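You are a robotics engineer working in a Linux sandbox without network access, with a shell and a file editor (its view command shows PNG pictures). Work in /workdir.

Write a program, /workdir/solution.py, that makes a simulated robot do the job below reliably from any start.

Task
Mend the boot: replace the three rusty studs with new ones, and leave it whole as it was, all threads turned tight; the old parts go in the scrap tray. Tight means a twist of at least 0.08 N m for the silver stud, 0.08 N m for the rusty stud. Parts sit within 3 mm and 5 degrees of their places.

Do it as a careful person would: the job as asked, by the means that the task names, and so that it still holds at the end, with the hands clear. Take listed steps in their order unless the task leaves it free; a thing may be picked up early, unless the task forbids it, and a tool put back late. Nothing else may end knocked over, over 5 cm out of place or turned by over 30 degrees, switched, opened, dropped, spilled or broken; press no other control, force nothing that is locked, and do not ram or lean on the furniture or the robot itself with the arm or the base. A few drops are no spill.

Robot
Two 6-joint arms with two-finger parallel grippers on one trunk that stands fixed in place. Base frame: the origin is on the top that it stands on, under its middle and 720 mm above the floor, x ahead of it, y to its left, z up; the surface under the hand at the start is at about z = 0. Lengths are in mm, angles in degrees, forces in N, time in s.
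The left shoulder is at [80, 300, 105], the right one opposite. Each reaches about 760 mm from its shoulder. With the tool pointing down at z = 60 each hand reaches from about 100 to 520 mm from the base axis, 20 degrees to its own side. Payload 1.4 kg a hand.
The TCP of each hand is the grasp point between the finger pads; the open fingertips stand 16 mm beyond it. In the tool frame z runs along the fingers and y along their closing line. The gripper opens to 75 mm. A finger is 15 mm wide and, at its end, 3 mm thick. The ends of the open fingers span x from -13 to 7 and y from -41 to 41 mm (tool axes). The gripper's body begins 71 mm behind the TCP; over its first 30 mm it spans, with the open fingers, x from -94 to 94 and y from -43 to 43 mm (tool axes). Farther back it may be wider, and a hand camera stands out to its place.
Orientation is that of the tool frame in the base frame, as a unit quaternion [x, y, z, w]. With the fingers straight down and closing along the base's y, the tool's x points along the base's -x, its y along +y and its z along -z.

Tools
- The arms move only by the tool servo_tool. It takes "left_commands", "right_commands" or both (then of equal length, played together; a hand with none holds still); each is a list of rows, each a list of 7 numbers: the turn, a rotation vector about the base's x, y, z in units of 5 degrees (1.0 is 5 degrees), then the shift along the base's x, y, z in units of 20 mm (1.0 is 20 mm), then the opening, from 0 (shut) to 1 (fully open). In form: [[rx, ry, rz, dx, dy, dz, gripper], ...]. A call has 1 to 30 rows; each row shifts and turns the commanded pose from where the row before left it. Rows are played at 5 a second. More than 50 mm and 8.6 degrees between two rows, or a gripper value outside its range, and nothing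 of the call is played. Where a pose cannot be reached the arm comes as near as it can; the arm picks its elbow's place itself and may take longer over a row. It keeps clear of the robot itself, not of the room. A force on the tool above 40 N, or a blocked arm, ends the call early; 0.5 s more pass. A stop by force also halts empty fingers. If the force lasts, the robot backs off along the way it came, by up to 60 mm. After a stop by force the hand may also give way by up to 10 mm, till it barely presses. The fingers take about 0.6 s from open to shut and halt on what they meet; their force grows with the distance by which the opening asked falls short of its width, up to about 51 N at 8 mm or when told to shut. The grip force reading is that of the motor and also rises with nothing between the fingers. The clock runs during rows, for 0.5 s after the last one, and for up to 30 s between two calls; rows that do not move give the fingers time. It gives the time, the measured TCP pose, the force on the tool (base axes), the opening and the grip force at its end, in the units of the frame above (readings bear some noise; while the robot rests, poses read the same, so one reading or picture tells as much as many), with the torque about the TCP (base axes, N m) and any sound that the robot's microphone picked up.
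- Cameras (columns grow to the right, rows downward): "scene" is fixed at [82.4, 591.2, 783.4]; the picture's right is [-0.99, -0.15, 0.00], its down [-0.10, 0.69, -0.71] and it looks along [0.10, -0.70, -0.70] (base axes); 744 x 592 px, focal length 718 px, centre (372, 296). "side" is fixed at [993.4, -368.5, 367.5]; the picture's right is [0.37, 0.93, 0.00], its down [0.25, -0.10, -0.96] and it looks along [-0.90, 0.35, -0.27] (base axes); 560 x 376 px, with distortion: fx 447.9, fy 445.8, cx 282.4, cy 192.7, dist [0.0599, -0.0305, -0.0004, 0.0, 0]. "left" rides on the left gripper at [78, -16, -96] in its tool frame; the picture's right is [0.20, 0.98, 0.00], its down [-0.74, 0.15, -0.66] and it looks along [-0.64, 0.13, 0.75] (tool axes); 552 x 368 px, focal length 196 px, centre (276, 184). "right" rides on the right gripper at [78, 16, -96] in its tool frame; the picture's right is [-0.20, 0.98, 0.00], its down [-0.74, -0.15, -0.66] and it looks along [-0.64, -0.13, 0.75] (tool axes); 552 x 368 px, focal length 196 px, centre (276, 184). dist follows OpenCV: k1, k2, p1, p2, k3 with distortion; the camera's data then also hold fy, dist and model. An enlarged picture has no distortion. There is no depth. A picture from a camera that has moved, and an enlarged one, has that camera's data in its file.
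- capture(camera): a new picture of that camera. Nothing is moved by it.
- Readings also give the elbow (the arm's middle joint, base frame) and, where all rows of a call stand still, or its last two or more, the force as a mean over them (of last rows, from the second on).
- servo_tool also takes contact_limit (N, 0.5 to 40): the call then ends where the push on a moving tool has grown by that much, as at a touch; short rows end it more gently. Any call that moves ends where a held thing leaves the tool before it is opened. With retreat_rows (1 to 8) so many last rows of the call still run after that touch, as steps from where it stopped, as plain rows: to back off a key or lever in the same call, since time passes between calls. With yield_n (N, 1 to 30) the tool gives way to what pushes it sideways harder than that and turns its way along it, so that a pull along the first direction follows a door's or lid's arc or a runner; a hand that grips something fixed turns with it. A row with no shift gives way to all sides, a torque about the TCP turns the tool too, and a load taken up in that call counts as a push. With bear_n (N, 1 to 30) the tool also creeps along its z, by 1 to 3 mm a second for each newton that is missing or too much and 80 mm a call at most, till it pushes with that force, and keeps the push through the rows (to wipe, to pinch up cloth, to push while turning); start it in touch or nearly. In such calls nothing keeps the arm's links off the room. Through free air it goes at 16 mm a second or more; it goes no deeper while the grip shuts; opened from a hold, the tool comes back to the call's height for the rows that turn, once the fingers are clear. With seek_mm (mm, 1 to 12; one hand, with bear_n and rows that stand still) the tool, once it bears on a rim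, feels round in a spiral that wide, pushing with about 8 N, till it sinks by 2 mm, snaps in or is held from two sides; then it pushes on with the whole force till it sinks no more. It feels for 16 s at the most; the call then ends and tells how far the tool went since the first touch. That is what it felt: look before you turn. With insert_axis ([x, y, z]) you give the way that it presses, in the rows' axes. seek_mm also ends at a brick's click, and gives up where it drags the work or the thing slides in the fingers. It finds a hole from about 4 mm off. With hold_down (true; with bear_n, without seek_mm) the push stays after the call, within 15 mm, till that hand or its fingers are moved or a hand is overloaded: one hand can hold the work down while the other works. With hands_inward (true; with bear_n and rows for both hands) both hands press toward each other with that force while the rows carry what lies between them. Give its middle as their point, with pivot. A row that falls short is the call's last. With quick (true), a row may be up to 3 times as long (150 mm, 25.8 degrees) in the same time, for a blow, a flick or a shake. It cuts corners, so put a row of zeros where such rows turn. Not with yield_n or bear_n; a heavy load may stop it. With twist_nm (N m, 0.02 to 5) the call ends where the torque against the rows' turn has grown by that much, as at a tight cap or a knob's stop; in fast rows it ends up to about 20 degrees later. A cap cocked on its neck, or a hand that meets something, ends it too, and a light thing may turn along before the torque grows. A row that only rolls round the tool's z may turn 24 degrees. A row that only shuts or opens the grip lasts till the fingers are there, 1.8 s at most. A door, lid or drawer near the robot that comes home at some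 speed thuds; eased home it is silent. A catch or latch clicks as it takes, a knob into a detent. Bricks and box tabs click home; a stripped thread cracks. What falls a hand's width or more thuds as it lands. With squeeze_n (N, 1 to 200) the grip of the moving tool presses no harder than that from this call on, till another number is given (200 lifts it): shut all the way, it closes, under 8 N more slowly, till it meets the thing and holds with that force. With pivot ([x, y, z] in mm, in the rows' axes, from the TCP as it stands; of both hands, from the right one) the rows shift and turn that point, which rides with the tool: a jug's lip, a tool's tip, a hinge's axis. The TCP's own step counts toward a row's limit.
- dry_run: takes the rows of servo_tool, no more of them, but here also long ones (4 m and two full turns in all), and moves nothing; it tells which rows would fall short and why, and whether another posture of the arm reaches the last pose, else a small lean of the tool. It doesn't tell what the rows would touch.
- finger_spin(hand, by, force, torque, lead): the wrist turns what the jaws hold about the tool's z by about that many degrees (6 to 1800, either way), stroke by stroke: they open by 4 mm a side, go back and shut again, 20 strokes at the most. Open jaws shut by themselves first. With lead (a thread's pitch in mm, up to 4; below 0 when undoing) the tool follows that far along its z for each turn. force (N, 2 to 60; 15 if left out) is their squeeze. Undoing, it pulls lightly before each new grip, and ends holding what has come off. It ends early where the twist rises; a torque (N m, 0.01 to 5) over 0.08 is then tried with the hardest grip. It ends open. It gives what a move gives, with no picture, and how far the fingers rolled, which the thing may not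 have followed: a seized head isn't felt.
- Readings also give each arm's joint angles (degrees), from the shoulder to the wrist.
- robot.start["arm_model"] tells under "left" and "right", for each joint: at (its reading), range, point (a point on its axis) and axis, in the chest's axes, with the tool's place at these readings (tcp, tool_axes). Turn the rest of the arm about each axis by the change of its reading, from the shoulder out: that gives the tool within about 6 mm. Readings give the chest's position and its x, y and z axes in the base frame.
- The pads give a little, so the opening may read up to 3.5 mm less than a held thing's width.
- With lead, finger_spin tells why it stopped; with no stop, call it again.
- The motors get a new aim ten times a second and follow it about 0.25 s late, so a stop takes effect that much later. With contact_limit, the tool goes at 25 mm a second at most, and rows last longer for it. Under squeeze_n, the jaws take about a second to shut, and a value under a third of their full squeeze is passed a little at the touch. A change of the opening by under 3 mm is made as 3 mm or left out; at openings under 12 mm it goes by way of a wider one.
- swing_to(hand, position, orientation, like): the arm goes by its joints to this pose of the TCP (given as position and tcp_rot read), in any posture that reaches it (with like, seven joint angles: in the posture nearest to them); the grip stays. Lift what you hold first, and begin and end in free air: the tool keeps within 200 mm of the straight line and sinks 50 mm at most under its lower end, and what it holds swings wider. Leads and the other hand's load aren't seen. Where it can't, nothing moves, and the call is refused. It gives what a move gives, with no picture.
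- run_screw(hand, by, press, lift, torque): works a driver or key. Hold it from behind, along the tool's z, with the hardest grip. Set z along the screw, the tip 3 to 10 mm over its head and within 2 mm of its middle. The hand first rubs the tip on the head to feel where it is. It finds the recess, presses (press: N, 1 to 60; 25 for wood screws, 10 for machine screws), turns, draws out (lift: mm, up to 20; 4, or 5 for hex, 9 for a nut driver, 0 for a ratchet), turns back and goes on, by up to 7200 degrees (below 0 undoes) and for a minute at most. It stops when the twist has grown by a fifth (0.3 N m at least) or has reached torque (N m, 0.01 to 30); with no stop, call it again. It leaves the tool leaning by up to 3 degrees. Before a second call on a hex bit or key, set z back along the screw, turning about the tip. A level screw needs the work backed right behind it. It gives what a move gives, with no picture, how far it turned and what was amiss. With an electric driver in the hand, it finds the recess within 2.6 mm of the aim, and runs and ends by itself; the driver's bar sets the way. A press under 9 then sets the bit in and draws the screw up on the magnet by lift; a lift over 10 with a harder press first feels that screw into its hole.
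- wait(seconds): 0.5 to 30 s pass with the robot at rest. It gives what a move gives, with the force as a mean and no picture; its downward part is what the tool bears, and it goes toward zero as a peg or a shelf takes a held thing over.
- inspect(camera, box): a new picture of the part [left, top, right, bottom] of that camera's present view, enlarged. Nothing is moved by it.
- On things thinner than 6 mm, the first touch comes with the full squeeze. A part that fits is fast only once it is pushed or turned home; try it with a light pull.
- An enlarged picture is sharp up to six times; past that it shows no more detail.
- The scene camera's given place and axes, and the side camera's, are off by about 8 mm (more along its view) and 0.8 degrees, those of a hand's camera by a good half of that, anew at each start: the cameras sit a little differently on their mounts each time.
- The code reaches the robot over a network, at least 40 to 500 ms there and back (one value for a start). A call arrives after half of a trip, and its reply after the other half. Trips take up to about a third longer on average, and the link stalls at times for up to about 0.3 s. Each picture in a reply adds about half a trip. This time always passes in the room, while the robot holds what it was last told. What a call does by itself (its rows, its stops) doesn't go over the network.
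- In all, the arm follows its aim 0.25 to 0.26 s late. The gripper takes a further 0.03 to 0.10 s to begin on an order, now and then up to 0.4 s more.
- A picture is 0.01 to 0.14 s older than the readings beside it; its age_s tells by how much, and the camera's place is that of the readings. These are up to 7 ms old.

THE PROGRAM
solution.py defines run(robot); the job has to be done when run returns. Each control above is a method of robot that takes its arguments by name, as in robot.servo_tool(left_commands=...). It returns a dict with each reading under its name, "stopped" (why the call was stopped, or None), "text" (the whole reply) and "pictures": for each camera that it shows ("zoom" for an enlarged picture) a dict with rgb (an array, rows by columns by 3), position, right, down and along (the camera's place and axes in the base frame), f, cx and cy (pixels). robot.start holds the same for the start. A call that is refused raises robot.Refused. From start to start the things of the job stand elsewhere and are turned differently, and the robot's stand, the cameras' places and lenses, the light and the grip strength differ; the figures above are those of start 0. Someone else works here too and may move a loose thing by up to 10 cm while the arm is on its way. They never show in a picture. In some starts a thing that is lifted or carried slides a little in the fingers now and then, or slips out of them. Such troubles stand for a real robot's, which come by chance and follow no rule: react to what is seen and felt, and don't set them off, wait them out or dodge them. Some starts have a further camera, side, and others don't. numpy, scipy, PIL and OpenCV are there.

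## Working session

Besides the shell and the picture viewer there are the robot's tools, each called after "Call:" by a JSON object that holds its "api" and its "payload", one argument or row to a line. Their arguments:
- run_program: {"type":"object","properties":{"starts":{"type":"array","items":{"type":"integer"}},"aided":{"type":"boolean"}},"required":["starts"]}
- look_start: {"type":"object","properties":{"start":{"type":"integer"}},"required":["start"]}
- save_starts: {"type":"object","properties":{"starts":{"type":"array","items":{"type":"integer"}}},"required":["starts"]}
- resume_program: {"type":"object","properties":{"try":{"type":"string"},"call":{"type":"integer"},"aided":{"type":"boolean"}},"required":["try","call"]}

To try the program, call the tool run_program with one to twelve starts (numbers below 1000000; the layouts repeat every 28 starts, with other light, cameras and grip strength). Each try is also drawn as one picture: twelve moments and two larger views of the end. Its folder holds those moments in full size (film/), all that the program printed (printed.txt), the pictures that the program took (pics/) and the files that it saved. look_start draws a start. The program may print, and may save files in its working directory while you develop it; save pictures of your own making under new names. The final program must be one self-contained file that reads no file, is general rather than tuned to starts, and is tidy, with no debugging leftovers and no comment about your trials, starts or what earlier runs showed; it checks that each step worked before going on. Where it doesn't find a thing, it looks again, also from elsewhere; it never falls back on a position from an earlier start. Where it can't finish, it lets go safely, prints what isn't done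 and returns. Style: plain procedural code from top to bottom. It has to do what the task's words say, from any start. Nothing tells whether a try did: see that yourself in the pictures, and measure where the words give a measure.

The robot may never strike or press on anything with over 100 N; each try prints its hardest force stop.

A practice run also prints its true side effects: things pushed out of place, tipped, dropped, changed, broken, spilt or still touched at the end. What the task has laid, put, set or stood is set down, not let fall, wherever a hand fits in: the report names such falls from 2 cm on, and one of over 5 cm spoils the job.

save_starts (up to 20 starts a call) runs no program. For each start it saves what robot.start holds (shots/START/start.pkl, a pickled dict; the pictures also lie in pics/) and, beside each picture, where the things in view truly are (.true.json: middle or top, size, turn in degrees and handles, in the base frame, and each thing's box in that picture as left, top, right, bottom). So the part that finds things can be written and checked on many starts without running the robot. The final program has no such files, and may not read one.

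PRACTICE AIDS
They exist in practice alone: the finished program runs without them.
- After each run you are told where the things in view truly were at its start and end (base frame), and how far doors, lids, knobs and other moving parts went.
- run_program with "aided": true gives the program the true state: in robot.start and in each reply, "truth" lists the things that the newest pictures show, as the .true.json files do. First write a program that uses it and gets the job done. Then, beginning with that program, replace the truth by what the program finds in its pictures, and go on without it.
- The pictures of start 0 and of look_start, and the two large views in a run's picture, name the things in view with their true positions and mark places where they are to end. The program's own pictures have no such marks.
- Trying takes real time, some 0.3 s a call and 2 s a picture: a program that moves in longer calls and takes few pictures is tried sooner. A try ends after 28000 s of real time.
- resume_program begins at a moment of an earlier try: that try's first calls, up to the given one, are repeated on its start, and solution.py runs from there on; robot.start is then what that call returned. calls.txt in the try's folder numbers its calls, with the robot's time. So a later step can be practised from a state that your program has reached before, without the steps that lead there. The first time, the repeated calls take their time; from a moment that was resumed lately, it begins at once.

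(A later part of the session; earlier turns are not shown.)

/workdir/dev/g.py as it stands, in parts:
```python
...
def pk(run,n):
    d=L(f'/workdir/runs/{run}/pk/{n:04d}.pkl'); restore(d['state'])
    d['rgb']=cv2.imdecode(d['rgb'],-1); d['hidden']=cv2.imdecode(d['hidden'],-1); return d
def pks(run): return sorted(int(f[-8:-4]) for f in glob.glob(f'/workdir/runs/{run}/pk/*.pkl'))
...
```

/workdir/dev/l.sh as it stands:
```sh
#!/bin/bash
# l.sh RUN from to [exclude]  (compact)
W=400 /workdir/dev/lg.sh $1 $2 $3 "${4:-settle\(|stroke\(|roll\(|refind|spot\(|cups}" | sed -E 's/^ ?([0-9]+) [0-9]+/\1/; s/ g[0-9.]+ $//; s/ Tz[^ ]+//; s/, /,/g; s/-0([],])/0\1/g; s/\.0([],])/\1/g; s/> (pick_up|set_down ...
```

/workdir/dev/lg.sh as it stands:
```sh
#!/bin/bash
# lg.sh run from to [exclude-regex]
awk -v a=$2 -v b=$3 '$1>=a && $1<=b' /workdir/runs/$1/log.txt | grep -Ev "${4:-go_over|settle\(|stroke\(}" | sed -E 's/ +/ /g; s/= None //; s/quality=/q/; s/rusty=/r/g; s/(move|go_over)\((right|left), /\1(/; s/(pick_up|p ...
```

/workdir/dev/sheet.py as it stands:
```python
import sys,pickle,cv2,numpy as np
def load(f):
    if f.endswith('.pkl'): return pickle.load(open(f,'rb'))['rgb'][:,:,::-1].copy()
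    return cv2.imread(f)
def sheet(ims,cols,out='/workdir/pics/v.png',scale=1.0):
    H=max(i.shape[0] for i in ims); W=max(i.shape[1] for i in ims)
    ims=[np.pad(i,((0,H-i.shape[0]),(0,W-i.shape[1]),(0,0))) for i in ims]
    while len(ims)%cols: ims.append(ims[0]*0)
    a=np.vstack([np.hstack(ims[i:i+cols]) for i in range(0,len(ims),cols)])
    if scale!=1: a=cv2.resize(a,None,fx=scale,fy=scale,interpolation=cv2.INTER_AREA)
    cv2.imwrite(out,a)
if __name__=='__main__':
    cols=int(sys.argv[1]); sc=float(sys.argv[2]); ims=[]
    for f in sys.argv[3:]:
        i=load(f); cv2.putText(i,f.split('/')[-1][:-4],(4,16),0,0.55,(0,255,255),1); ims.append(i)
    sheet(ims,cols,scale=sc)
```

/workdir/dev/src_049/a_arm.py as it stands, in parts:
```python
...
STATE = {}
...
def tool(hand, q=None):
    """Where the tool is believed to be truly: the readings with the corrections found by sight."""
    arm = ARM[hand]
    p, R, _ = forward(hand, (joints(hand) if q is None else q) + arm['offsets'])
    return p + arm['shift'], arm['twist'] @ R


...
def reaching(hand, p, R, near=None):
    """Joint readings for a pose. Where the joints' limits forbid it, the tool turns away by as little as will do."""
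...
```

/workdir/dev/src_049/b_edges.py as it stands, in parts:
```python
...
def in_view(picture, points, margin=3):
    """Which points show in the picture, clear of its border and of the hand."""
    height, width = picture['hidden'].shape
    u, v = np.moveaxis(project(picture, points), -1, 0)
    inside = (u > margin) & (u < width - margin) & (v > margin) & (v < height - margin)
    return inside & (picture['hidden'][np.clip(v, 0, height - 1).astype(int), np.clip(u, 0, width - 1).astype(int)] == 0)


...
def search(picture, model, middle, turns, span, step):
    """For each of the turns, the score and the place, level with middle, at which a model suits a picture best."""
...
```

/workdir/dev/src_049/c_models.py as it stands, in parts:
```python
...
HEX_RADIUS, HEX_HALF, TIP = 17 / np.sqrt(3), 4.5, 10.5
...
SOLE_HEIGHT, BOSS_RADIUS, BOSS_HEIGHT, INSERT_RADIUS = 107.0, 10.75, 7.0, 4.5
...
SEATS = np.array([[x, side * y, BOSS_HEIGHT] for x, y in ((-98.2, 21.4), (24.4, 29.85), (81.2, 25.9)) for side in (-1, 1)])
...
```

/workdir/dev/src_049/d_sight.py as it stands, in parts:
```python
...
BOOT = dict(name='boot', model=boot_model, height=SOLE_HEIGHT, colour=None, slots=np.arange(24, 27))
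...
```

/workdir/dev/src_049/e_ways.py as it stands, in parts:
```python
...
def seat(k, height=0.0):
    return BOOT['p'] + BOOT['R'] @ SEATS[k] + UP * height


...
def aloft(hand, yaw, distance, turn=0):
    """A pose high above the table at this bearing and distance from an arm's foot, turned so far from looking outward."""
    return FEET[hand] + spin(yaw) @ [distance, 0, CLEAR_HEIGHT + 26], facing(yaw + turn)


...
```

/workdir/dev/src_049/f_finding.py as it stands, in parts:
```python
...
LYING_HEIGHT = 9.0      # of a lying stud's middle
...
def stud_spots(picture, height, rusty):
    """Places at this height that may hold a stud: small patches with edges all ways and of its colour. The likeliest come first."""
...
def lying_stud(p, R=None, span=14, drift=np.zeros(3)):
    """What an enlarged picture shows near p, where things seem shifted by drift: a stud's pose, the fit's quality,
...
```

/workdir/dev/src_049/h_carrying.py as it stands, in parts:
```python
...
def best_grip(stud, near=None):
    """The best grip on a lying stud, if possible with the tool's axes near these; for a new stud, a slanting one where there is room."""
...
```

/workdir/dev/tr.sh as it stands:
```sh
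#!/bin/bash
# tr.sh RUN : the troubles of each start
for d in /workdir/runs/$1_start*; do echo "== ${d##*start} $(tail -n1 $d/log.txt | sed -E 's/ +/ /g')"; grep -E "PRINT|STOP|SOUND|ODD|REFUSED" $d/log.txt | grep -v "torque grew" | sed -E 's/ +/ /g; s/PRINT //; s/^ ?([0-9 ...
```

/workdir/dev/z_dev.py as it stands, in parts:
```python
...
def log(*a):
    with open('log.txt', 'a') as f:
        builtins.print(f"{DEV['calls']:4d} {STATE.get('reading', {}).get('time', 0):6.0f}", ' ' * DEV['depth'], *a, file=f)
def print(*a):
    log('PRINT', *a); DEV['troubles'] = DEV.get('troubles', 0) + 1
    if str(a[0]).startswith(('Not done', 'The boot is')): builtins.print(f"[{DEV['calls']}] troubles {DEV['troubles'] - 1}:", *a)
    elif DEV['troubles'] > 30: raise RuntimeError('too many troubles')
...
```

View /workdir/pics/v.png

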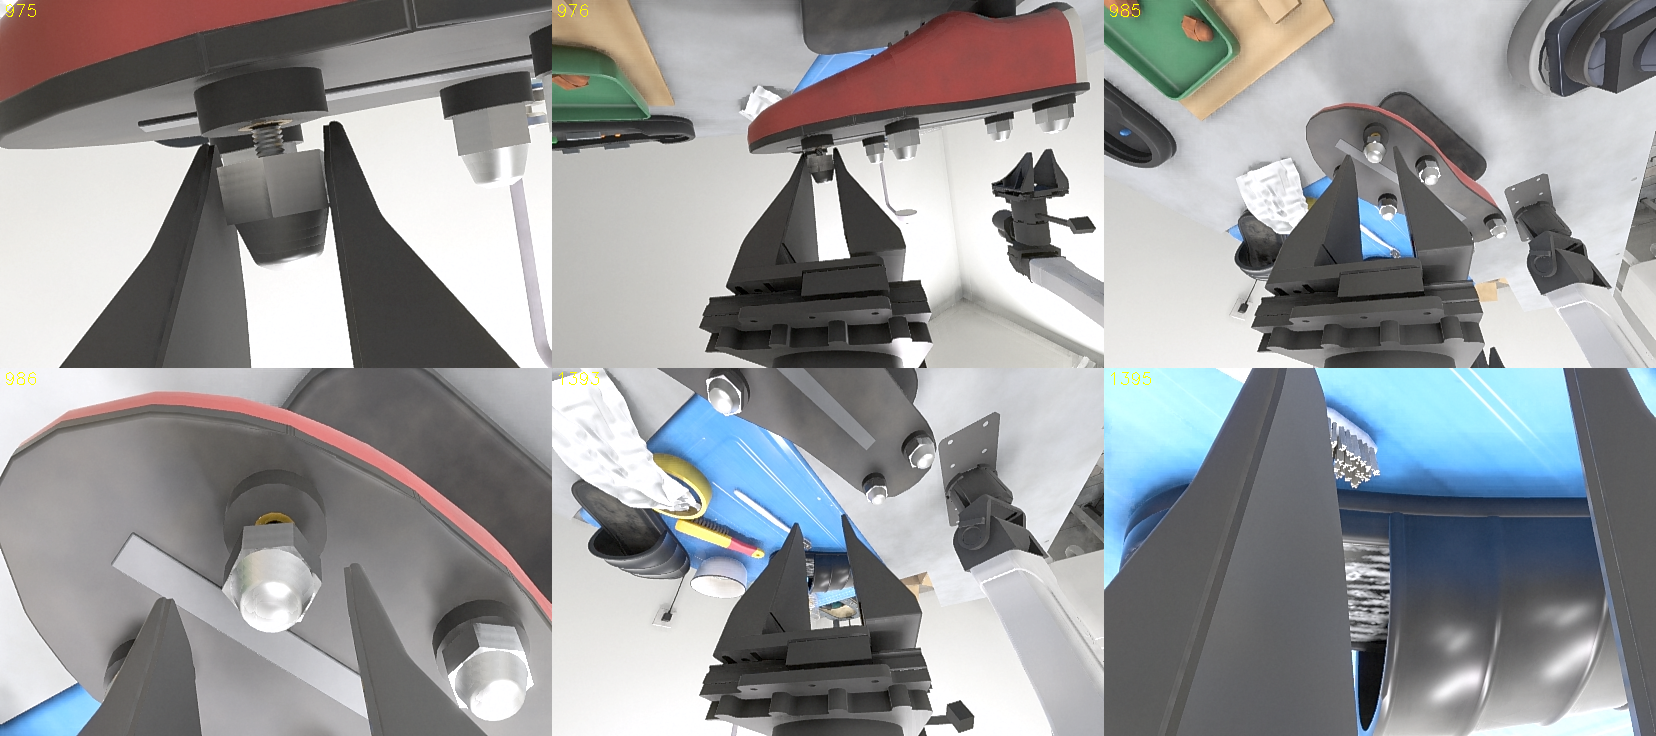

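```bash
cd /workdir && cat dev/z_dev.py | head -150; sed -n 1,5p runs/049_start598/log.txt | cut -c1-250; grep -n " 97[5-8] " runs/049_start598/log.txt | cut -c1-260
```

```text
# ======== development only ========
import pickle, builtins, time, os, functools, traceback
np.set_printoptions(precision=1, suppress=True, linewidth=220)
DEV = dict(calls=0, depth=0, truth={}, t0=time.time())
def log(*a):
    with open('log.txt', 'a') as f:
        builtins.print(f"{DEV['calls']:4d} {STATE.get('reading', {}).get('time', 0):6.0f}", ' ' * DEV['depth'], *a, file=f)
def print(*a):
    log('PRINT', *a); DEV['troubles'] = DEV.get('troubles', 0) + 1
    if str(a[0]).startswith(('Not done', 'The boot is')): builtins.print(f"[{DEV['calls']}] troubles {DEV['troubles'] - 1}:", *a)
    elif DEV['troubles'] > 30: raise RuntimeError('too many troubles')
def _plain(x):
    if isinstance(x, dict): return {k: _plain(v) for k, v in x.items() if k not in ('robot', 'reading') and not (isinstance(k, tuple) and k[0] == 'gradient')}
    if callable(x): return ('FUNC', x.__name__)
    return x
def _live(x):
    if isinstance(x, dict): return {k: _live(v) for k, v in x.items()}
    if isinstance(x, tuple) and len(x) == 2 and isinstance(x[0], str) and x[0] == 'FUNC': return globals()[x[1]]
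    return x
def snapshot():
    return dict(_plain(dict(STATE=STATE, ARM=ARM, BOOT=BOOT, BOARD=BOARD, TRAY=TRAY)), reading={k: v for k, v in STATE['reading'].items() if k not in ('pictures', 'arm_model')})
def save_state():
    os.makedirs('st', exist_ok=True); pickle.dump(snapshot(), open(f"st/{DEV['calls']:04d}.pkl", 'wb'))
def load_state(robot, run, n):
    d = pickle.load(open(f'/workdir/runs/{run}/st/{n:04d}.pkl', 'rb'))
    for name in ('STATE', 'ARM', 'BOOT', 'BOARD', 'TRAY'): globals()[name].update(_live(d[name]))
    STATE.update(robot=robot, reading=d['reading']); DEV['calls'] = n
def brief(x):
    if isinstance(x, dict):
        if 'rgb' in x: return 'pic'
        if 'name' in x: return x['name']
        if 'greatest' in x and DEV.get('plan') is x: return 'plan'
        if 'greatest' in x: DEV['plan'] = x
        return '{' + ' '.join(f'{k}={brief(v)}' for k, v in x.items() if k not in ('neighbours', 'laid')) + '}'
    if isinstance(x, np.ndarray) and x.shape == (3, 3): return f'<y{heading(x[:, 1]) - 90:.0f} z{np.round(x[:, 2], 2).tolist()}>'.replace(', ', ',')
    if isinstance(x, np.ndarray): return str(np.round(x, 1).tolist()).replace(', ', ',') if x.size < 13 else f'arr{x.shape}'
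    if isinstance(x, (list, tuple)): return '(' + ', '.join(brief(v) for v in x) + ')' if len(x) < 9 else f'list{len(x)}'
    if isinstance(x, (float, np.floating)): return f'{x:.2f}'
    return getattr(x, '__name__', str(x))
def show(h, tag=''):
    r = STATE['reading']; p, R = tool(h)
    return f"{tag} {h[0]} {brief(p)} {brief(R)} F{r[h + '_force']} Tz{r[h + '_wrist_torque'][2]} w{r[h + '_grip_width']} g{r[h + '_finger_force']} {r.get('stopped') or ''}"
def true_stud(p):
    T = [t for t in DEV['truth'].get('now', []) if t['name'].endswith(' stud')]
    if not T: return ''
    t = min(T, key=lambda t: np.linalg.norm(np.array(t['centre']) - p))
    if np.linalg.norm(np.array(t['centre']) - p) > 30: return 'TRUE none'
    return f"TRUE {t['name'][:-5]} {t['centre']} yaw{t['yaw']} tilt{t['tilt']} z{t['foot_top_z']}"
_call = call
def call(name, **k):
    try: r = _call(name, **k)
    except Trouble:
        log('REFUSED', name); raise
    DEV['calls'] += 1
    if r.get('truth'): DEV['truth']['now'] = r['truth']
    if r.get('stopped'): log('STOP', r['stopped'][:150])
    snd = [s for s in r.get('text', '').split('\n') if 'sound' in s.lower() or 'heard' in s.lower()]
    if snd: log('SOUND', snd)
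    odd = [s[:200] for s in r.get('text', '').split('\n') if 'reach' in s or 'blocked' in s or 'leant' in s or 'touch' in s]
    if odd and name == 'servo_tool': log('ODD', odd)
    return r
_look = look
def look(hand, *a, **k):
    pic = _look(hand, *a, **k); os.makedirs('pk', exist_ok=True)
    d = _plain(pic); d['rgb'] = cv2.imencode('.png', pic['rgb'])[1]; d['hidden'] = cv2.imencode('.png', pic['hidden'])[1]
    pickle.dump(dict(d, hand=hand, state=snapshot(), truth=DEV['truth'].get('now')), open(f"pk/{DEV['calls']:04d}.pkl", 'wb'))
    return pic
def trace(name, enter=False, after=None, save=False):
    if name not in globals(): return
    f = globals()[name]
    @functools.wraps(f)
    def g(*a, **k):
        head = f"{name}({', '.join(brief(x) for x in a)})"
        if save: save_state()
        if enter: log('>', head); DEV['depth'] += 1
        t = time.process_time()
        try: r = f(*a, **k)
        finally:
            if enter: DEV['depth'] -= 1
        t = time.process_time() - t
        if not enter or r is not None: log(('< ' + name) if enter else head, '=', brief(r), after(r, *a) if after else '', f'cpu{t:.0f}' if t > 1.5 and not enter else '')
        return r
    globals()[name] = g
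for _n in 'get_bearings take_out gather_scrap put_in clear_hands unscrew screw_in stand_in_hole draw_out put_in_tray pick_up lay_down find_loose'.split(): trace(_n, True, save=True)
for _n in 'turn_boot view_tray begin_strokes holds_twist find set_down'.split(): trace(_n, True)
for _n in 'turn_needed calibrate_camera plan_grip plan_laying plan_standing'.split(): trace(_n)
trace('spot', after=lambda r, t, pic: brief(t['p']))
trace('lying_stud', after=lambda r, *a: true_stud(r['p']))
trace('seated_stud', after=lambda r, h, k, o: true_stud(seat(k, 6)))
trace('measure_held', after=lambda r: brief(STATE['held']) + ' world ' + brief(held_pose()) + true_stud(held_pose()[0]))
trace('comes_out', after=lambda r, k: show('right', '->'))
trace('roll', after=lambda r, plan, *a: show(plan['hand'], '->'))
for _n in 'go_over move shut settle'.split(): trace(_n, after=lambda r, h, *a: show(h, '->'))
trace('stroke', after=lambda r, plan, *a: 'out%.2f ' % plan['out'] + true_stud(seat(plan['k'], 6)))
_reset = reset_aim
def reset_aim(hand):
    before, p = lag(hand), tool(hand)[0]; _reset(hand); log('reset', hand, brief(before), '->', brief(lag(hand)), 'moved', brief(tool(hand)[0] - p), STATE['reading'].get('stopped') or '')
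_refind = refind
def refind(picture):
    r = _refind(picture)
    if r[3] is not None: log('refind q%.2f' % r[2], 'd', brief(r[0] - BOOT['p']), brief(rotvec(r[1] @ BOOT['R'].T)))
    return r
_spot_cup = spot_cups
def spot_cups(picture):
    n = brief(STATE['cups']); _spot_cup(picture)
    if n != brief(STATE['cups']): log('cups', brief(STATE['cups']))
_run = run
def run(robot):
    try: main(robot)
    except Exception:
        log(traceback.format_exc()); builtins.print(DEV['calls'], traceback.format_exc()[-200:])
    save_state(); log('END real', round(time.time() - DEV['t0']), 'cpu', round(time.process_time()))
main = _run
   0      0  > get_bearings()
   1      0   calibrate_camera(left) = True  
   2      0   calibrate_camera(right) = True  
   2      0   > find(boot)
   4      7   go_over(left, [248.4,431.9,181.0], <y35 z[0.0,0.0,-1.0]>) = None -> l [246.8,431.9,179.4] <y35 z[0.02,0.02,-1.0]> F[2.6, 0.8, 1.1] Tz0.01 w74.9 g0.0  
713: 711    976    move(right, [215.5,4.1,143.0], <y87 z[0.02,0.79,-0.61]>) = None -> r [215.8,4.0,142.1] <y87 z[0.02,0.79,-0.61]> F[-0.4, -0.8, 2.1] Tz-0.02 w18.7 g23.1  
714: 712    976    measure_held() = pic ([-0.0,-0.0,10.6], <y0 z[-0.79,0.02,-0.62]>) world ([216.1,12.4,135.6], <y85 z[-0.0,-0.0,1.0]>) 
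715: 713    976    refind q0.68 d [-0.6,-0.1,-0.2] [0.1,-0.0,-0.1]
716: 714    977    move(right, [215.2,3.7,136.0], <y87 z[0.02,0.79,-0.62]>) = None -> r [214.3,4.1,135.3] <y88 z[0.02,0.79,-0.62]> F[-0.4, 0.8, 1.5] Tz0.03 w18.7 g22.6  
717: 715    977    measure_held() = pic ([0.1,-0.0,10.5], <y0 z[-0.79,0.02,-0.62]>) world ([214.5,12.3,128.7], <y85 z[-0.0,0.0,1.0]>) 
718: 716    977    refind q0.66 d [-1.5,0.7,-0.1] [0.1,-0.2,0.2]
943: 975   1270    measure_held() = pic ([-0.5,0.0,9.2], <y-0 z[-0.83,0.01,-0.56]>) world ([181.1,-60.6,124.2], <y31 z[0.03,0.01,1.0]>) 
944: 976   1270    refind q0.72 d [-0.5,0.4,-0.2] [0.2,0.0,0.2]
945: 977   1272    move(right, [174.8,-64.7,138.6], <y31 z[0.68,0.44,-0.59]>) = None -> r [173.8,-66.3,130.9] <y32 z[0.68,0.43,-0.6]> F[4.2, 3.8, -8.9] Tz0.0 w18.7 g21.8  
946: 978   1272    move(right, [174.8,-64.7,129.6], <y31 z[0.68,0.44,-0.59]>) = None -> r [173.3,-63.1,132.1] <y32 z[0.68,0.45,-0.58]> F[1.3, 1.3, 1.8] Tz0.02 w18.7 g22.1  
```

```bash
cd /workdir && W=170 dev/l.sh 049_start598 986 1075 | grep -v "reset" | awk 'NR<75' | cut -c1-130
```

```text
986 seated_stud(right,4,2.75) 
986 PRINT put_in: the new stud is not on its seat
986 > put_in(4)
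986 > find_loose()
987 go_over([200,-300,181],<y0 z[0,0,-1]>) -> r [197.2,-300.1,182.7] <y0 z[0.04,-0.01,-1]> F[1.8,0.7,1] w29.6
989 lying_stud = {p=[294.3,-629,8.4] R=<y-145 z[-0.56,-0.31,0.77]> q0.13 high=-1.25 rFalse} 
990 lying_stud = {p=[348.3,-50.8,8.2] R=<y44 z[0.53,0.53,-0.66]> q0.19 high=-3.94 rFalse} cpu2
991 lying_stud = {p=[171.5,-612.9,8.6] R=<y-2 z[0.97,-0.03,0.24]> q0.03 high=-0.72 rFalse} 
992 lying_stud = {p=[227.3,-24.6,11.8] R=<y-123 z[-0.26,-0.44,-0.86]> q0.19 high=-1.68 rFalse} cpu2
993 lying_stud = {p=[242.2,-537.8,9.6] R=<y-159 z[-0.93,-0.35,-0.07]> q0.13 high=0.85 rFalse} 
994 lying_stud = {p=[371.6,-69.2,9.7] R=<y52 z[0.39,0.53,0.75]> q0.02 high=0.10 rFalse} 
995 lying_stud = {p=[463.8,-344.6,5.5] R=<y-185 z[-0.61,0.01,-0.79]> q0.29 high=-7.57 rFalse} cpu2
996 lying_stud = {p=[450.1,-379.9,7.7] R=<y40 z[0.53,0.52,0.67]> q0.06 high=-1.66 rFalse} 
997 go_over([180.2,-420.2,181],<y-45 z[0,0,-1]>) -> r [181.5,-423.1,179.9] <y-45 z[0,-0.01,-1]> F[-0.1,1.1,-0.6] w29.6
999 lying_stud = {p=[40.1,-544,12] R=<y-176 z[-0.42,-0.24,-0.87]> q0.26 high=-1.54 rFalse} cpu2
1000 lying_stud = {p=[283.4,-584.2,9.3] R=<y87 z[0.1,0.84,-0.53]> q0.15 high=-1.96 rFalse} cpu2
1001 lying_stud = {p=[242.2,-536.9,9.2] R=<y-156 z[-0.93,-0.37,-0.08]> q0.03 high=0.39 rFalse} 
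1002 lying_stud = {p=[297.7,-639.9,1.3] R=<y42 z[0.75,0.66,0.03]> q0.24 high=-7.30 rFalse} cpu2
1003 lying_stud = {p=[36.7,-536.7,8.5] R=<y-185 z[-0.93,0.08,0.36]> q0.32 high=-1.09 rFalse} cpu2
1004 lying_stud = {p=[183,-624.6,11.7] R=<y27 z[-0.07,0.05,1]> q0.29 high=1.05 rFalse} cpu2
1005 lying_stud = {p=[258.3,-500.4,9.4] R=<y71 z[0.44,0.85,0.29]> q0.10 high=-0.03 rFalse} 
1006 lying_stud = {p=[328.4,-479.5,9.1] R=<y-131 z[-0.66,-0.75,0.03]> q0.19 high=0.44 rFalse} cpu2
1007 go_over([180.2,-179.8,181],<y45 z[0,0,-1]>) -> r [181.1,-180.1,181.4] <y44 z[0,0,-1]> F[-1.3,-1.3,-1.3] w29.6
1009 lying_stud = {p=[346.6,-55.6,9.2] R=<y-6 z[0.81,-0.37,0.45]> q0.30 high=-0.41 rFalse} cpu2
1010 lying_stud = {p=[115.5,147.8,8.7] R=<y-249 z[-0.23,0.59,0.77]> q0.09 high=-0.98 rFalse} 
1011 lying_stud = {p=[461.2,-354.7,5.9] R=<y-184 z[-0.61,0.01,-0.79]> q0.09 high=-7.19 rFalse} 
1012 lying_stud = {p=[245.9,-446.3,9.4] R=<y47 z[0.46,0.52,0.72]> q0.10 high=0.09 rFalse} 
1013 lying_stud = {p=[492.5,-209.3,8.1] R=<y11 z[0.56,-0.01,0.83]> q0.23 high=-1.99 rFalse} cpu2
1014 lying_stud = {p=[486.3,-281.5,11] R=<y46 z[0.39,0.4,-0.83]> q0.21 high=-2.34 rFalse} cpu2
1015 lying_stud = {p=[1.3,-6.2,10.3] R=<y-84 z[0.12,-0.74,0.67]> q0.12 high=0.98 rFalse} 
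1016 lying_stud = {p=[388.6,-68.7,8.1] R=<y-92 z[-0.04,-0.86,-0.5]> q0.02 high=-2.88 rFalse} 
1017 lying_stud = {p=[120.3,92.9,115.9] R=<y-81 z[0.15,-0.99,-0.06]> q0.13 high=0.17 rFalse} 
1018 lying_stud = {p=[164.6,112.8,116.3] R=<y-129 z[-0.59,-0.76,0.26]> q0.30 high=-0.08 rFalse} cpu2
1020 go_over([322.8,-177.4,181],<y25 z[0,0,-1]>) -> r [328.1,-174.5,180.9] <y26 z[0.05,0.02,-1]> F[1.4,0.6,0.5] w29.6
1022 lying_stud = {p=[357.8,-58.9,7.7] R=<y-179 z[-0.96,0.13,0.26]> q0.09 high=-1.66 rFalse} 
1023 lying_stud = {p=[628.6,-285.9,8.6] R=<y-235 z[-0.54,0.76,0.36]> q0.15 high=-0.91 rFalse} 
1024 lying_stud = {p=[417.7,66.3,9] R=<y-209 z[-0.84,0.48,-0.25]> q0.14 high=-0.32 rFalse} 
1025 lying_stud = {p=[456.3,52.8,9.2] R=<y-101 z[-0.37,-0.85,0.38]> q0.20 high=-0.36 rFalse} cpu2
1026 lying_stud = {p=[435.8,11.1,8.7] R=<y-225 z[-0.45,0.5,0.74]> q0.07 high=-0.77 rFalse} 
1027 lying_stud = {p=[372,30.6,1] R=<y-166 z[-0.92,-0.1,0.37]> q0.30 high=-8.56 rFalse} cpu2
1028 lying_stud = {p=[420.3,-35.9,8.4] R=<y-13 z[0.87,-0.22,0.44]> q0.07 high=-1.21 rFalse} 
1029 lying_stud = {p=[458.5,73.6,10.3] R=<y46 z[0.49,0.58,-0.65]> q0.14 high=-1.88 rFalse} 
1030 go_over([332.5,-399.2,181],<y-20 z[0,0,-1]>) -> r [338.4,-401.3,178.8] <y-20 z[0.03,-0.01,-1]> F[-0.9,0.6,-0.3] w29.6
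1032 lying_stud = {p=[176.7,-561.1,9.3] R=<y-188 z[-0.67,0.12,-0.74]> q0.10 high=-3.40 rFalse} 
1033 lying_stud = {p=[171.8,-618.2,8.9] R=<y-2 z[0.94,-0.04,-0.34]> q0.03 high=-0.61 rFalse} 
1034 lying_stud = {p=[281.9,-556.1,9.7] R=<y85 z[0.08,0.76,-0.64]> q0.14 high=-2.37 rFalse} 
1035 lying_stud = {p=[548.7,-518.4,11.8] R=<y14 z[0.09,0.05,0.99]> q0.34 high=1.09 rFalse} cpu2
1036 lying_stud = {p=[359.6,-621.6,8] R=<y-109 z[-0.24,-0.69,0.68]> q0.12 high=-1.29 rFalse} 
1037 lying_stud = {p=[202.7,-477,9.2] R=<y-61 z[0.49,-0.8,0.35]> q0.04 high=-0.31 rFalse} 
1038 lying_stud = {p=[226.9,-693.8,17.2] R=<y-197 z[-0.91,0.26,0.32]> q0.29 high=7.69 rFalse} cpu2
1039 lying_stud = {p=[267.2,-641.7,8.6] R=<y-99 z[-0.07,-0.67,0.74]> q0.01 high=-0.88 rFalse} 
1040 go_over([226.3,-537.6,181],<y-55 z[0,0,-1]>) -> r [228.3,-538.2,179.1] <y-55 z[0,-0.01,-1]> F[1.5,-1.4,1.6] w29.6
1042 lying_stud = {p=[40.8,-542.6,9.3] R=<y52 z[0.4,0.58,0.71]> q0.14 high=0.06 rFalse} 
1043 lying_stud = {p=[183.2,-628.2,11.6] R=<y-120 z[-0.27,-0.32,-0.91]> q0.19 high=-2.15 rFalse} cpu2
1044 lying_stud = {p=[289.3,-636.9,9.3] R=<y35 z[0.81,0.59,-0.02]> q0.18 high=0.72 rFalse} cpu2
1045 lying_stud = {p=[269.1,-451.7,9.2] R=<y-138 z[-0.74,-0.67,-0.01]> q0.04 high=0.62 rFalse} 
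1046 lying_stud = {p=[279.6,-567.7,9.2] R=<y-79 z[0.01,-0.94,0.34]> q0.04 high=-0.29 rFalse} 
1047 lying_stud = {p=[212.6,-728,1.4] R=<y51 z[0.69,0.67,0.28]> q0.37 high=-8.01 rFalse} cpu2
1048 go_over([205.9,-709.1,181],<y-70 z[0,0,-1]>) -> r [203.6,-709.9,183.7] <y-71 z[0.09,-0.25,-0.96]> F[-2,2.9,-2.1] w29.6
1050 lying_stud = {p=[210.5,-738.3,8.6] R=<y55 z[0.64,0.68,0.36]> q0.18 high=-0.90 rFalse} cpu2
1051 go_over([226.3,-537.6,181],<y-55 z[0,0,-1]>) -> r [226.9,-542,179] <y-55 z[0,-0.01,-1]> F[0.9,-2.9,0.3] w29.6
1053 lying_stud = {p=[42.8,-551.8,9.3] R=<y-230 z[-0.63,0.77,0.02]> q0.15 high=0.74 rFalse} 
1054 lying_stud = {p=[180,-631.3,8.6] R=<y53 z[0.7,0.59,0.39]> q0.27 high=-0.99 rFalse} cpu2
1055 lying_stud = {p=[286.7,-640.5,7.9] R=<y49 z[0.5,0.49,0.72]> q0.14 high=-1.39 rFalse} 
1056 lying_stud = {p=[294.3,-575.1,7.2] R=<y-250 z[-0.25,0.65,0.72]> q0.17 high=-2.08 rFalse} 
1057 lying_stud = {p=[36.6,-805.8,9.4] R=<y-90 z[0.04,-0.64,0.77]> q0.04 high=-0.27 rFalse} 
1058 lying_stud = {p=[256.8,-441.4,8.7] R=<y70 z[0.35,0.94,-0.03]> q0.07 high=0.04 rFalse} 
1059 lying_stud = {p=[356.5,-636.4,1.9] R=<y-148 z[-0.86,-0.51,0.02]> q0.26 high=-6.74 rFalse} cpu2
1060 lying_stud = {p=[564.6,-494.8,9.4] R=<y-163 z[-0.86,-0.3,0.41]> q0.13 high=-0.16 rFalse} 
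1061 go_over([205,-48.9,181],<y60 z[0,0,-1]>) -> r [204.5,-48.1,176.5] <y59 z[0,0.01,-1]> F[-0.6,-0.1,-0.2] w29.6
1063 lying_stud = {p=[355.2,-59.1,1.2] R=<y83 z[0.31,0.88,0.36]> q0.38 high=-8.33 rFalse} cpu2
1065 go_over([339.7,-71.7,181],<y39 z[0,0,-1]>) -> r [351.1,-63.1,182.9] <y40 z[0.15,0.12,-0.98]> F[1.2,-0.5,0.4] w29.6
1067 lying_stud = {p=[349.4,-67,9.3] R=<y82 z[0.31,0.9,0.31]> q0.04 high=-0.17 rFalse} 
1068 go_over([205,-48.9,181],<y60 z[0,0,-1]>) -> r [208.5,-43.3,178.6] <y59 z[0.01,0.02,-1]> F[1.2,1.9,0.1] w29.6
```

```bash
cd /workdir && cat > /tmp/c.py <<'E'
import glob,re,numpy as np
pat=re.compile(r'^\s*(\d+)\s+\d+\s+move\(right, (\[[^]]+\]).*-> r (\[[^]]+\]) .*F(\[[^]]+\])')
D=[];n_hole=0
for f in sorted(glob.glob('/workdir/runs/0[34]*/log.txt')):
    L=open(f).read().split('\n'); inside=False
    for i,l in enumerate(L):
        if '> stand_in_hole' in l: inside=True; n_hole+=1
        elif re.search(r'> (screw_in|put_in|find_loose)',l): inside=False
        m=pat.match(l)
        if inside and m and i+1<len(L):
            m2=pat.match(L[i+1])
            if m2:
                a,b=np.array(eval(m[2])),np.array(eval(m2[2]))
                if np.allclose(a-b,[0,0,9],atol=0.15):
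                    print(f.split('/')[-2], m[1], 'pull',np.round(np.array(eval(m[3]))-b,1), m[4],'ease',np.round(np.array(eval(m2[3]))-b,1), m2[4], '|', next((x for x in L[i:i+30] if 'seated_stud' in x),'')[20:110].strip())
    for l in L:
        m=re.search(r'> pick_up\(\{p=(\[[^]]+\])',l)
        if m: p=np.array(eval(m[1])); D.append((np.linalg.norm(p[:2]-[60,-300]),f.split('/')[-2],p))
print(n_hole)
D.sort(key=lambda d:-d[0]); print([(round(d[0]),d[1],d[2].round().tolist()) for d in D[:12]], len(D))
E
python /tmp/c.py | cut -c1-220
```

```text
033_start276 504 pull [ 0.6 -0.5  0.4] [0.0, -3.8, -3.3] ease [0.4 0.6 0.7] [-3.1, 2.2, 4.0] | ed_stud(left, 0, 2.75) = {out=5.73 flats=60.16}
033_start284 724 pull [0.  0.6 2.8] [1.2, 0.1, -2.3] ease [-0.1  0.9  3.6] [0.7, 0.4, 1.8] | ed_stud(right, 4, 2.75) = {out=5.03 flats=28.30}
042_start490 2629 pull [ 1.4 -1.8  1.3] [-0.3, -0.8, -2.7] ease [ 0.5 -0.7  1. ] [0.7, 3.2, 1.0] | ed_stud(right, 3, 2.75) = {out=5.86 flats=58.30} TRUE silver [195.0, 2.0, 126.0] yaw179.0
044_start490 1522 pull [0.9 0.  0.8] [-2.2, 4.3, -8.6] ease [-0.5  0.4  0.6] [2.3, 1.8, 1.7] | ed_stud(right, 4, 2.75) = {out=6.32 flats=44.53} TRUE silver [130.0, -42.0, 126.0] yaw165.
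045_start570 627 pull [ 0.2 -1.7  0.8] [2.6, 6.9, -7.6] ease [-0.7 -1.3  0. ] [0.8, -0.3, 4.0] | ed_stud(right, 3, 2.75) = {out=6.29 flats=45.59}
049_start510 527 pull [-0.6 -0.2  0.9] [2.3, 4.4, -7.2] ease [ 0.6 -0.8  0.2] [-0.6, 2.6, 1.4] | ed_stud(left, 0, 2.75) = {out=5.95 flats=76.37}
049_start511 1000 pull [-0.9  0.6  0.4] [1.4, 0.5, -6.7] ease [-0.7  0.5  0.2] [1.4, 0.8, 3.3] | ed_stud(right, 4, 2.75) = {out=5.29 flats=63.92}
049_start522 563 pull [0.3 0.1 0.5] [2.0, -3.0, -5.7] ease [ 0.1 -0.1  0.9] [-2.2, 5.6, 2.6] | ed_stud(left, 0, 2.75) = {out=5.94 flats=17.18}
049_start598 977 pull [-1.  -1.6  1.3] [4.2, 3.8, -8.9] ease [-1.5  1.6  2.5] [1.3, 1.3, 1.8] | ed_stud(right, 4, 2.75) = None
241
[(396, '040_start461', [452.0, -249.0, 3.0]), (394, '044_start461', [450.0, -248.0, 8.0]), (393, '042_start489', [450.0, -248.0, 8.0]), (393, '049_start517', [449.0, -248.0, 7.0]), (392, '044_start489', [448.0, -247.0, 7
```

```bash
cd /workdir && cat > /tmp/a.py <<'E'
exec(open('/workdir/dev/g.py').read())
r='049_start598'
for n in pks(r):
    if 986<n<1200:
        p=pk(r,n)
        if p['f']<250:
            sp=stud_spots(p,SOLE_HEIGHT+LYING_HEIGHT,False)
            print(n, tool('right')[0].round(), 'boot',in_view(p, BOOT['p'] + SEATS @ BOOT['R'].T).sum(), 'seat seen',in_view(p,seat(4,10)), [round(float(np.linalg.norm((s-seat(4))[:2]))) for s in sp])
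p=pk(r,986); STATE['seats'][4]='empty'
look=lambda *a: p
s=lying_stud(seat(4,TIP)); print(s['p']-seat(4),s['R'][:,2],s['quality'],s['high'])
s=lying_stud(seat(4,TIP),np.eye(3)); print(s['p']-seat(4),s['R'][:,2],s['quality'],s['high'])
s.update(drift=np.zeros(3),neighbours=[])
g=best_grip(s); print(g)
for d in (400,450,500,520,560,600,700):
    try:
        q=reaching('right',*aloft('right',60,d)); print(d,q.round(), 'elbow z', 105+264*np.cos(np.radians(q[1])))
    except Trouble as t: print(d,t)
E
python /tmp/a.py
```

```text
988 [ 197. -300.  183.] boot 0 seat seen False []
998 [ 182. -423.  180.] boot 0 seat seen False []
1008 [ 181. -180.  181.] boot 5 seat seen True [169, 165, 50, 61, 16, 17, 99, 74, 207]
1021 [ 328. -175.  181.] boot 1 seat seen False [51]
1031 [ 338. -401.  179.] boot 0 seat seen False []
1041 [ 228. -538.  179.] boot 0 seat seen False []
1049 [ 204. -710.  184.] boot 0 seat seen False []
1052 [ 227. -542.  179.] boot 0 seat seen False []
1062 [205. -48. 176.] boot 5 seat seen True [166, 162, 16, 6, 46, 205, 41, 196, 39, 62]
1066 [351. -63. 183.] boot 0 seat seen False []
1069 [208. -43. 179.] boot 5 seat seen True [163, 166, 7, 18, 44, 204, 197, 42]
1080 [115. -92. 181.] boot 2 seat seen False [69, 46, 18, 16, 38]
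1090 [334. -24. 184.] boot 0 seat seen False []
1100 [203.  90. 182.] boot 3 seat seen False [161, 198, 204, 167, 146]
1105 [ 202. -301.  180.] boot 0 seat seen False []
1115 [ 181. -422.  179.] boot 0 seat seen False []
1125 [ 180. -178.  180.] boot 5 seat seen True [18, 166, 61, 162, 45, 16, 76, 206, 99]
1138 [ 327. -176.  180.] boot 1 seat seen False [49]
1149 [ 337. -400.  177.] boot 0 seat seen False []
1158 [ 211. -698.  183.] boot 0 seat seen False []
1162 [ 338. -400.  177.] boot 0 seat seen False []
1171 [ 227. -539.  179.] boot 0 seat seen False []
1181 [ 539. -527.  189.] boot 0 seat seen False []
1185 [ 234. -546.  186.] boot 0 seat seen False []
1194 [208. -44. 178.] boot 5 seat seen True [163, 166, 15, 5, 42, 204, 197, 41]
[ 1.91  2.39 10.88] [-0.01 -0.01  1.  ] 0.6591829142039632 0.34858878319207065
[ 1.91  2.39 10.88] [-0.01 -0.01  1.  ] 0.6591829142039632 0.34858878319207065
(array([182.83, -57.73, 133.5 ]), array([[-0.64, -0.77,  0.  ],
       [-0.77,  0.64,  0.  ],
       [ 0.  ,  0.  , -1.  ]]), 31, np.float64(5.484524553056913))
400 [60. 34. 44. 86. 87.  4.] elbow z 324.58141730897887
450 [60. 43. 27. 86. 87.  4.] elbow z 296.5604356473957
500 [60. 52. 13. 83. 87.  3.] elbow z 268.2521019797408
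520 [60. 53. 13. 78. 87.  4.] elbow z 265.58713118403074
560 [60. 54. 13. 68. 87.  5.] elbow z 258.9489586245702
600 [60. 57. 13. 58. 88.  3.] elbow z 250.101163578831
700 [60. 65. 13. 28. 88.  5.] elbow z 216.50731872581468
```

```bash
cd /workdir && for n in 1499 1619 1623 1819; do W=170 dev/l.sh 049_start598 $((n-2)) $((n)) | cut -c1-170; echo; done; W=150 dev/tr.sh 049 | sed -n '/== 598/,/== 6/p' | head -40
```

```text
1498 lying_stud = {p=[379.8,332.3,1.1] R=<y-214 z[-0.83,0.55,0.01]> q0.43 high=-7.43 rFalse} cpu2
1499 STOP stopped in row 15 (right hand): the arm was blocked (upper arm on something outside); the commanded pose is now the measured one
1499 ODD ['the right upper arm leant on something,up to 25 N','stopped in row 15 (right hand): the arm was blocked (upper arm on something outside); the commanded pose is
1499 PRINT put_in: stopped in row 15 (right hand): the arm was blocked (upper arm on something outside); the commanded pose is now the measured one
1499 > put_in(4)
1499 > find_loose()

1617 lying_stud = {p=[31.4,202.1,8.1] R=<y-128 z[-0.42,-0.54,0.73]> q0.08 high=-1.26 rFalse} 
1618 lying_stud = {p=[385.9,329.9,8.8] R=<y55 z[0.39,0.56,0.73]> q0.51 high=-0.59 rFalse} 
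1619 ODD ['the right upper arm leant on something,up to 13 N']

1622 lying_stud = {p=[385.9,329.9,8.8] q0.00 rNone} 
1623 ODD ['the right upper arm leant on something,up to 9 N']

1818 lying_stud = {p=[381.7,333.7,8.9] R=<y-34 z[0.83,-0.56,0.01]> q0.53 high=0.32 rFalse} 
1819 STOP stopped in row 15 (right hand): the arm was blocked (upper arm on something outside); the commanded pose is now the measured one
1819 ODD ['the right upper arm leant on something,up to 24 N','stopped in row 15 (right hand): the arm was blocked (upper arm on something outside); the commanded pose is
1819 PRINT put_in: stopped in row 15 (right hand): the arm was blocked (upper arm on something outside); the commanded pose is now the measured one
1819 > gather_scrap(3)
1819 > view_tray()

== 598 1823 2476 END real 3924 cpu 826
986 put_in: the new stud is not on its seat
1103 put_in: the right hand fell short of its place
1287 put_in: no loose new stud is to be seen where it can be gripped
1396 STOP stopped in row 15 (right hand): the arm was blocked (upper arm on something outside); the commanded pose is now the measured one
1396 ODD ['the right upper arm leant on something, up to 25 N', 'stopped in row 15 (right hand): the arm was blocked (upper arm on something outside);
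1396 put_in: stopped in row 15 (right hand): the arm was blocked (upper arm on something outside); the commanded pose is now the measured one
1397 ODD ['right hand out of reach, approached as far as the arm can: row 30 (row 30: joint 4 at its end (1 is at the shoulder); short by 18.0 mm and 
1398 put_in: the right hand could not go where it was sent
1499 STOP stopped in row 15 (right hand): the arm was blocked (upper arm on something outside); the commanded pose is now the measured one
1499 ODD ['the right upper arm leant on something, up to 25 N', 'stopped in row 15 (right hand): the arm was blocked (upper arm on something outside);
1499 put_in: stopped in row 15 (right hand): the arm was blocked (upper arm on something outside); the commanded pose is now the measured one
1500 ODD ['the right upper arm leant on something, up to 8 N']
1619 ODD ['the right upper arm leant on something, up to 13 N']
1623 ODD ['the right upper arm leant on something, up to 9 N']
1679 put_in: no loose new stud is to be seen where it can be gripped
1819 STOP stopped in row 15 (right hand): the arm was blocked (upper arm on something outside); the commanded pose is now the measured one
1819 ODD ['the right upper arm leant on something, up to 24 N', 'stopped in row 15 (right hand): the arm was blocked (upper arm on something outside);
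1819 put_in: stopped in row 15 (right hand): the arm was blocked (upper arm on something outside); the commanded pose is now the measured one
1820 ODD ['the right upper arm leant on something, up to 11 N']
1823 Not done: seat 5 has no tight new stud
== 607 1027 1514 END real 2419 cpu 79
```

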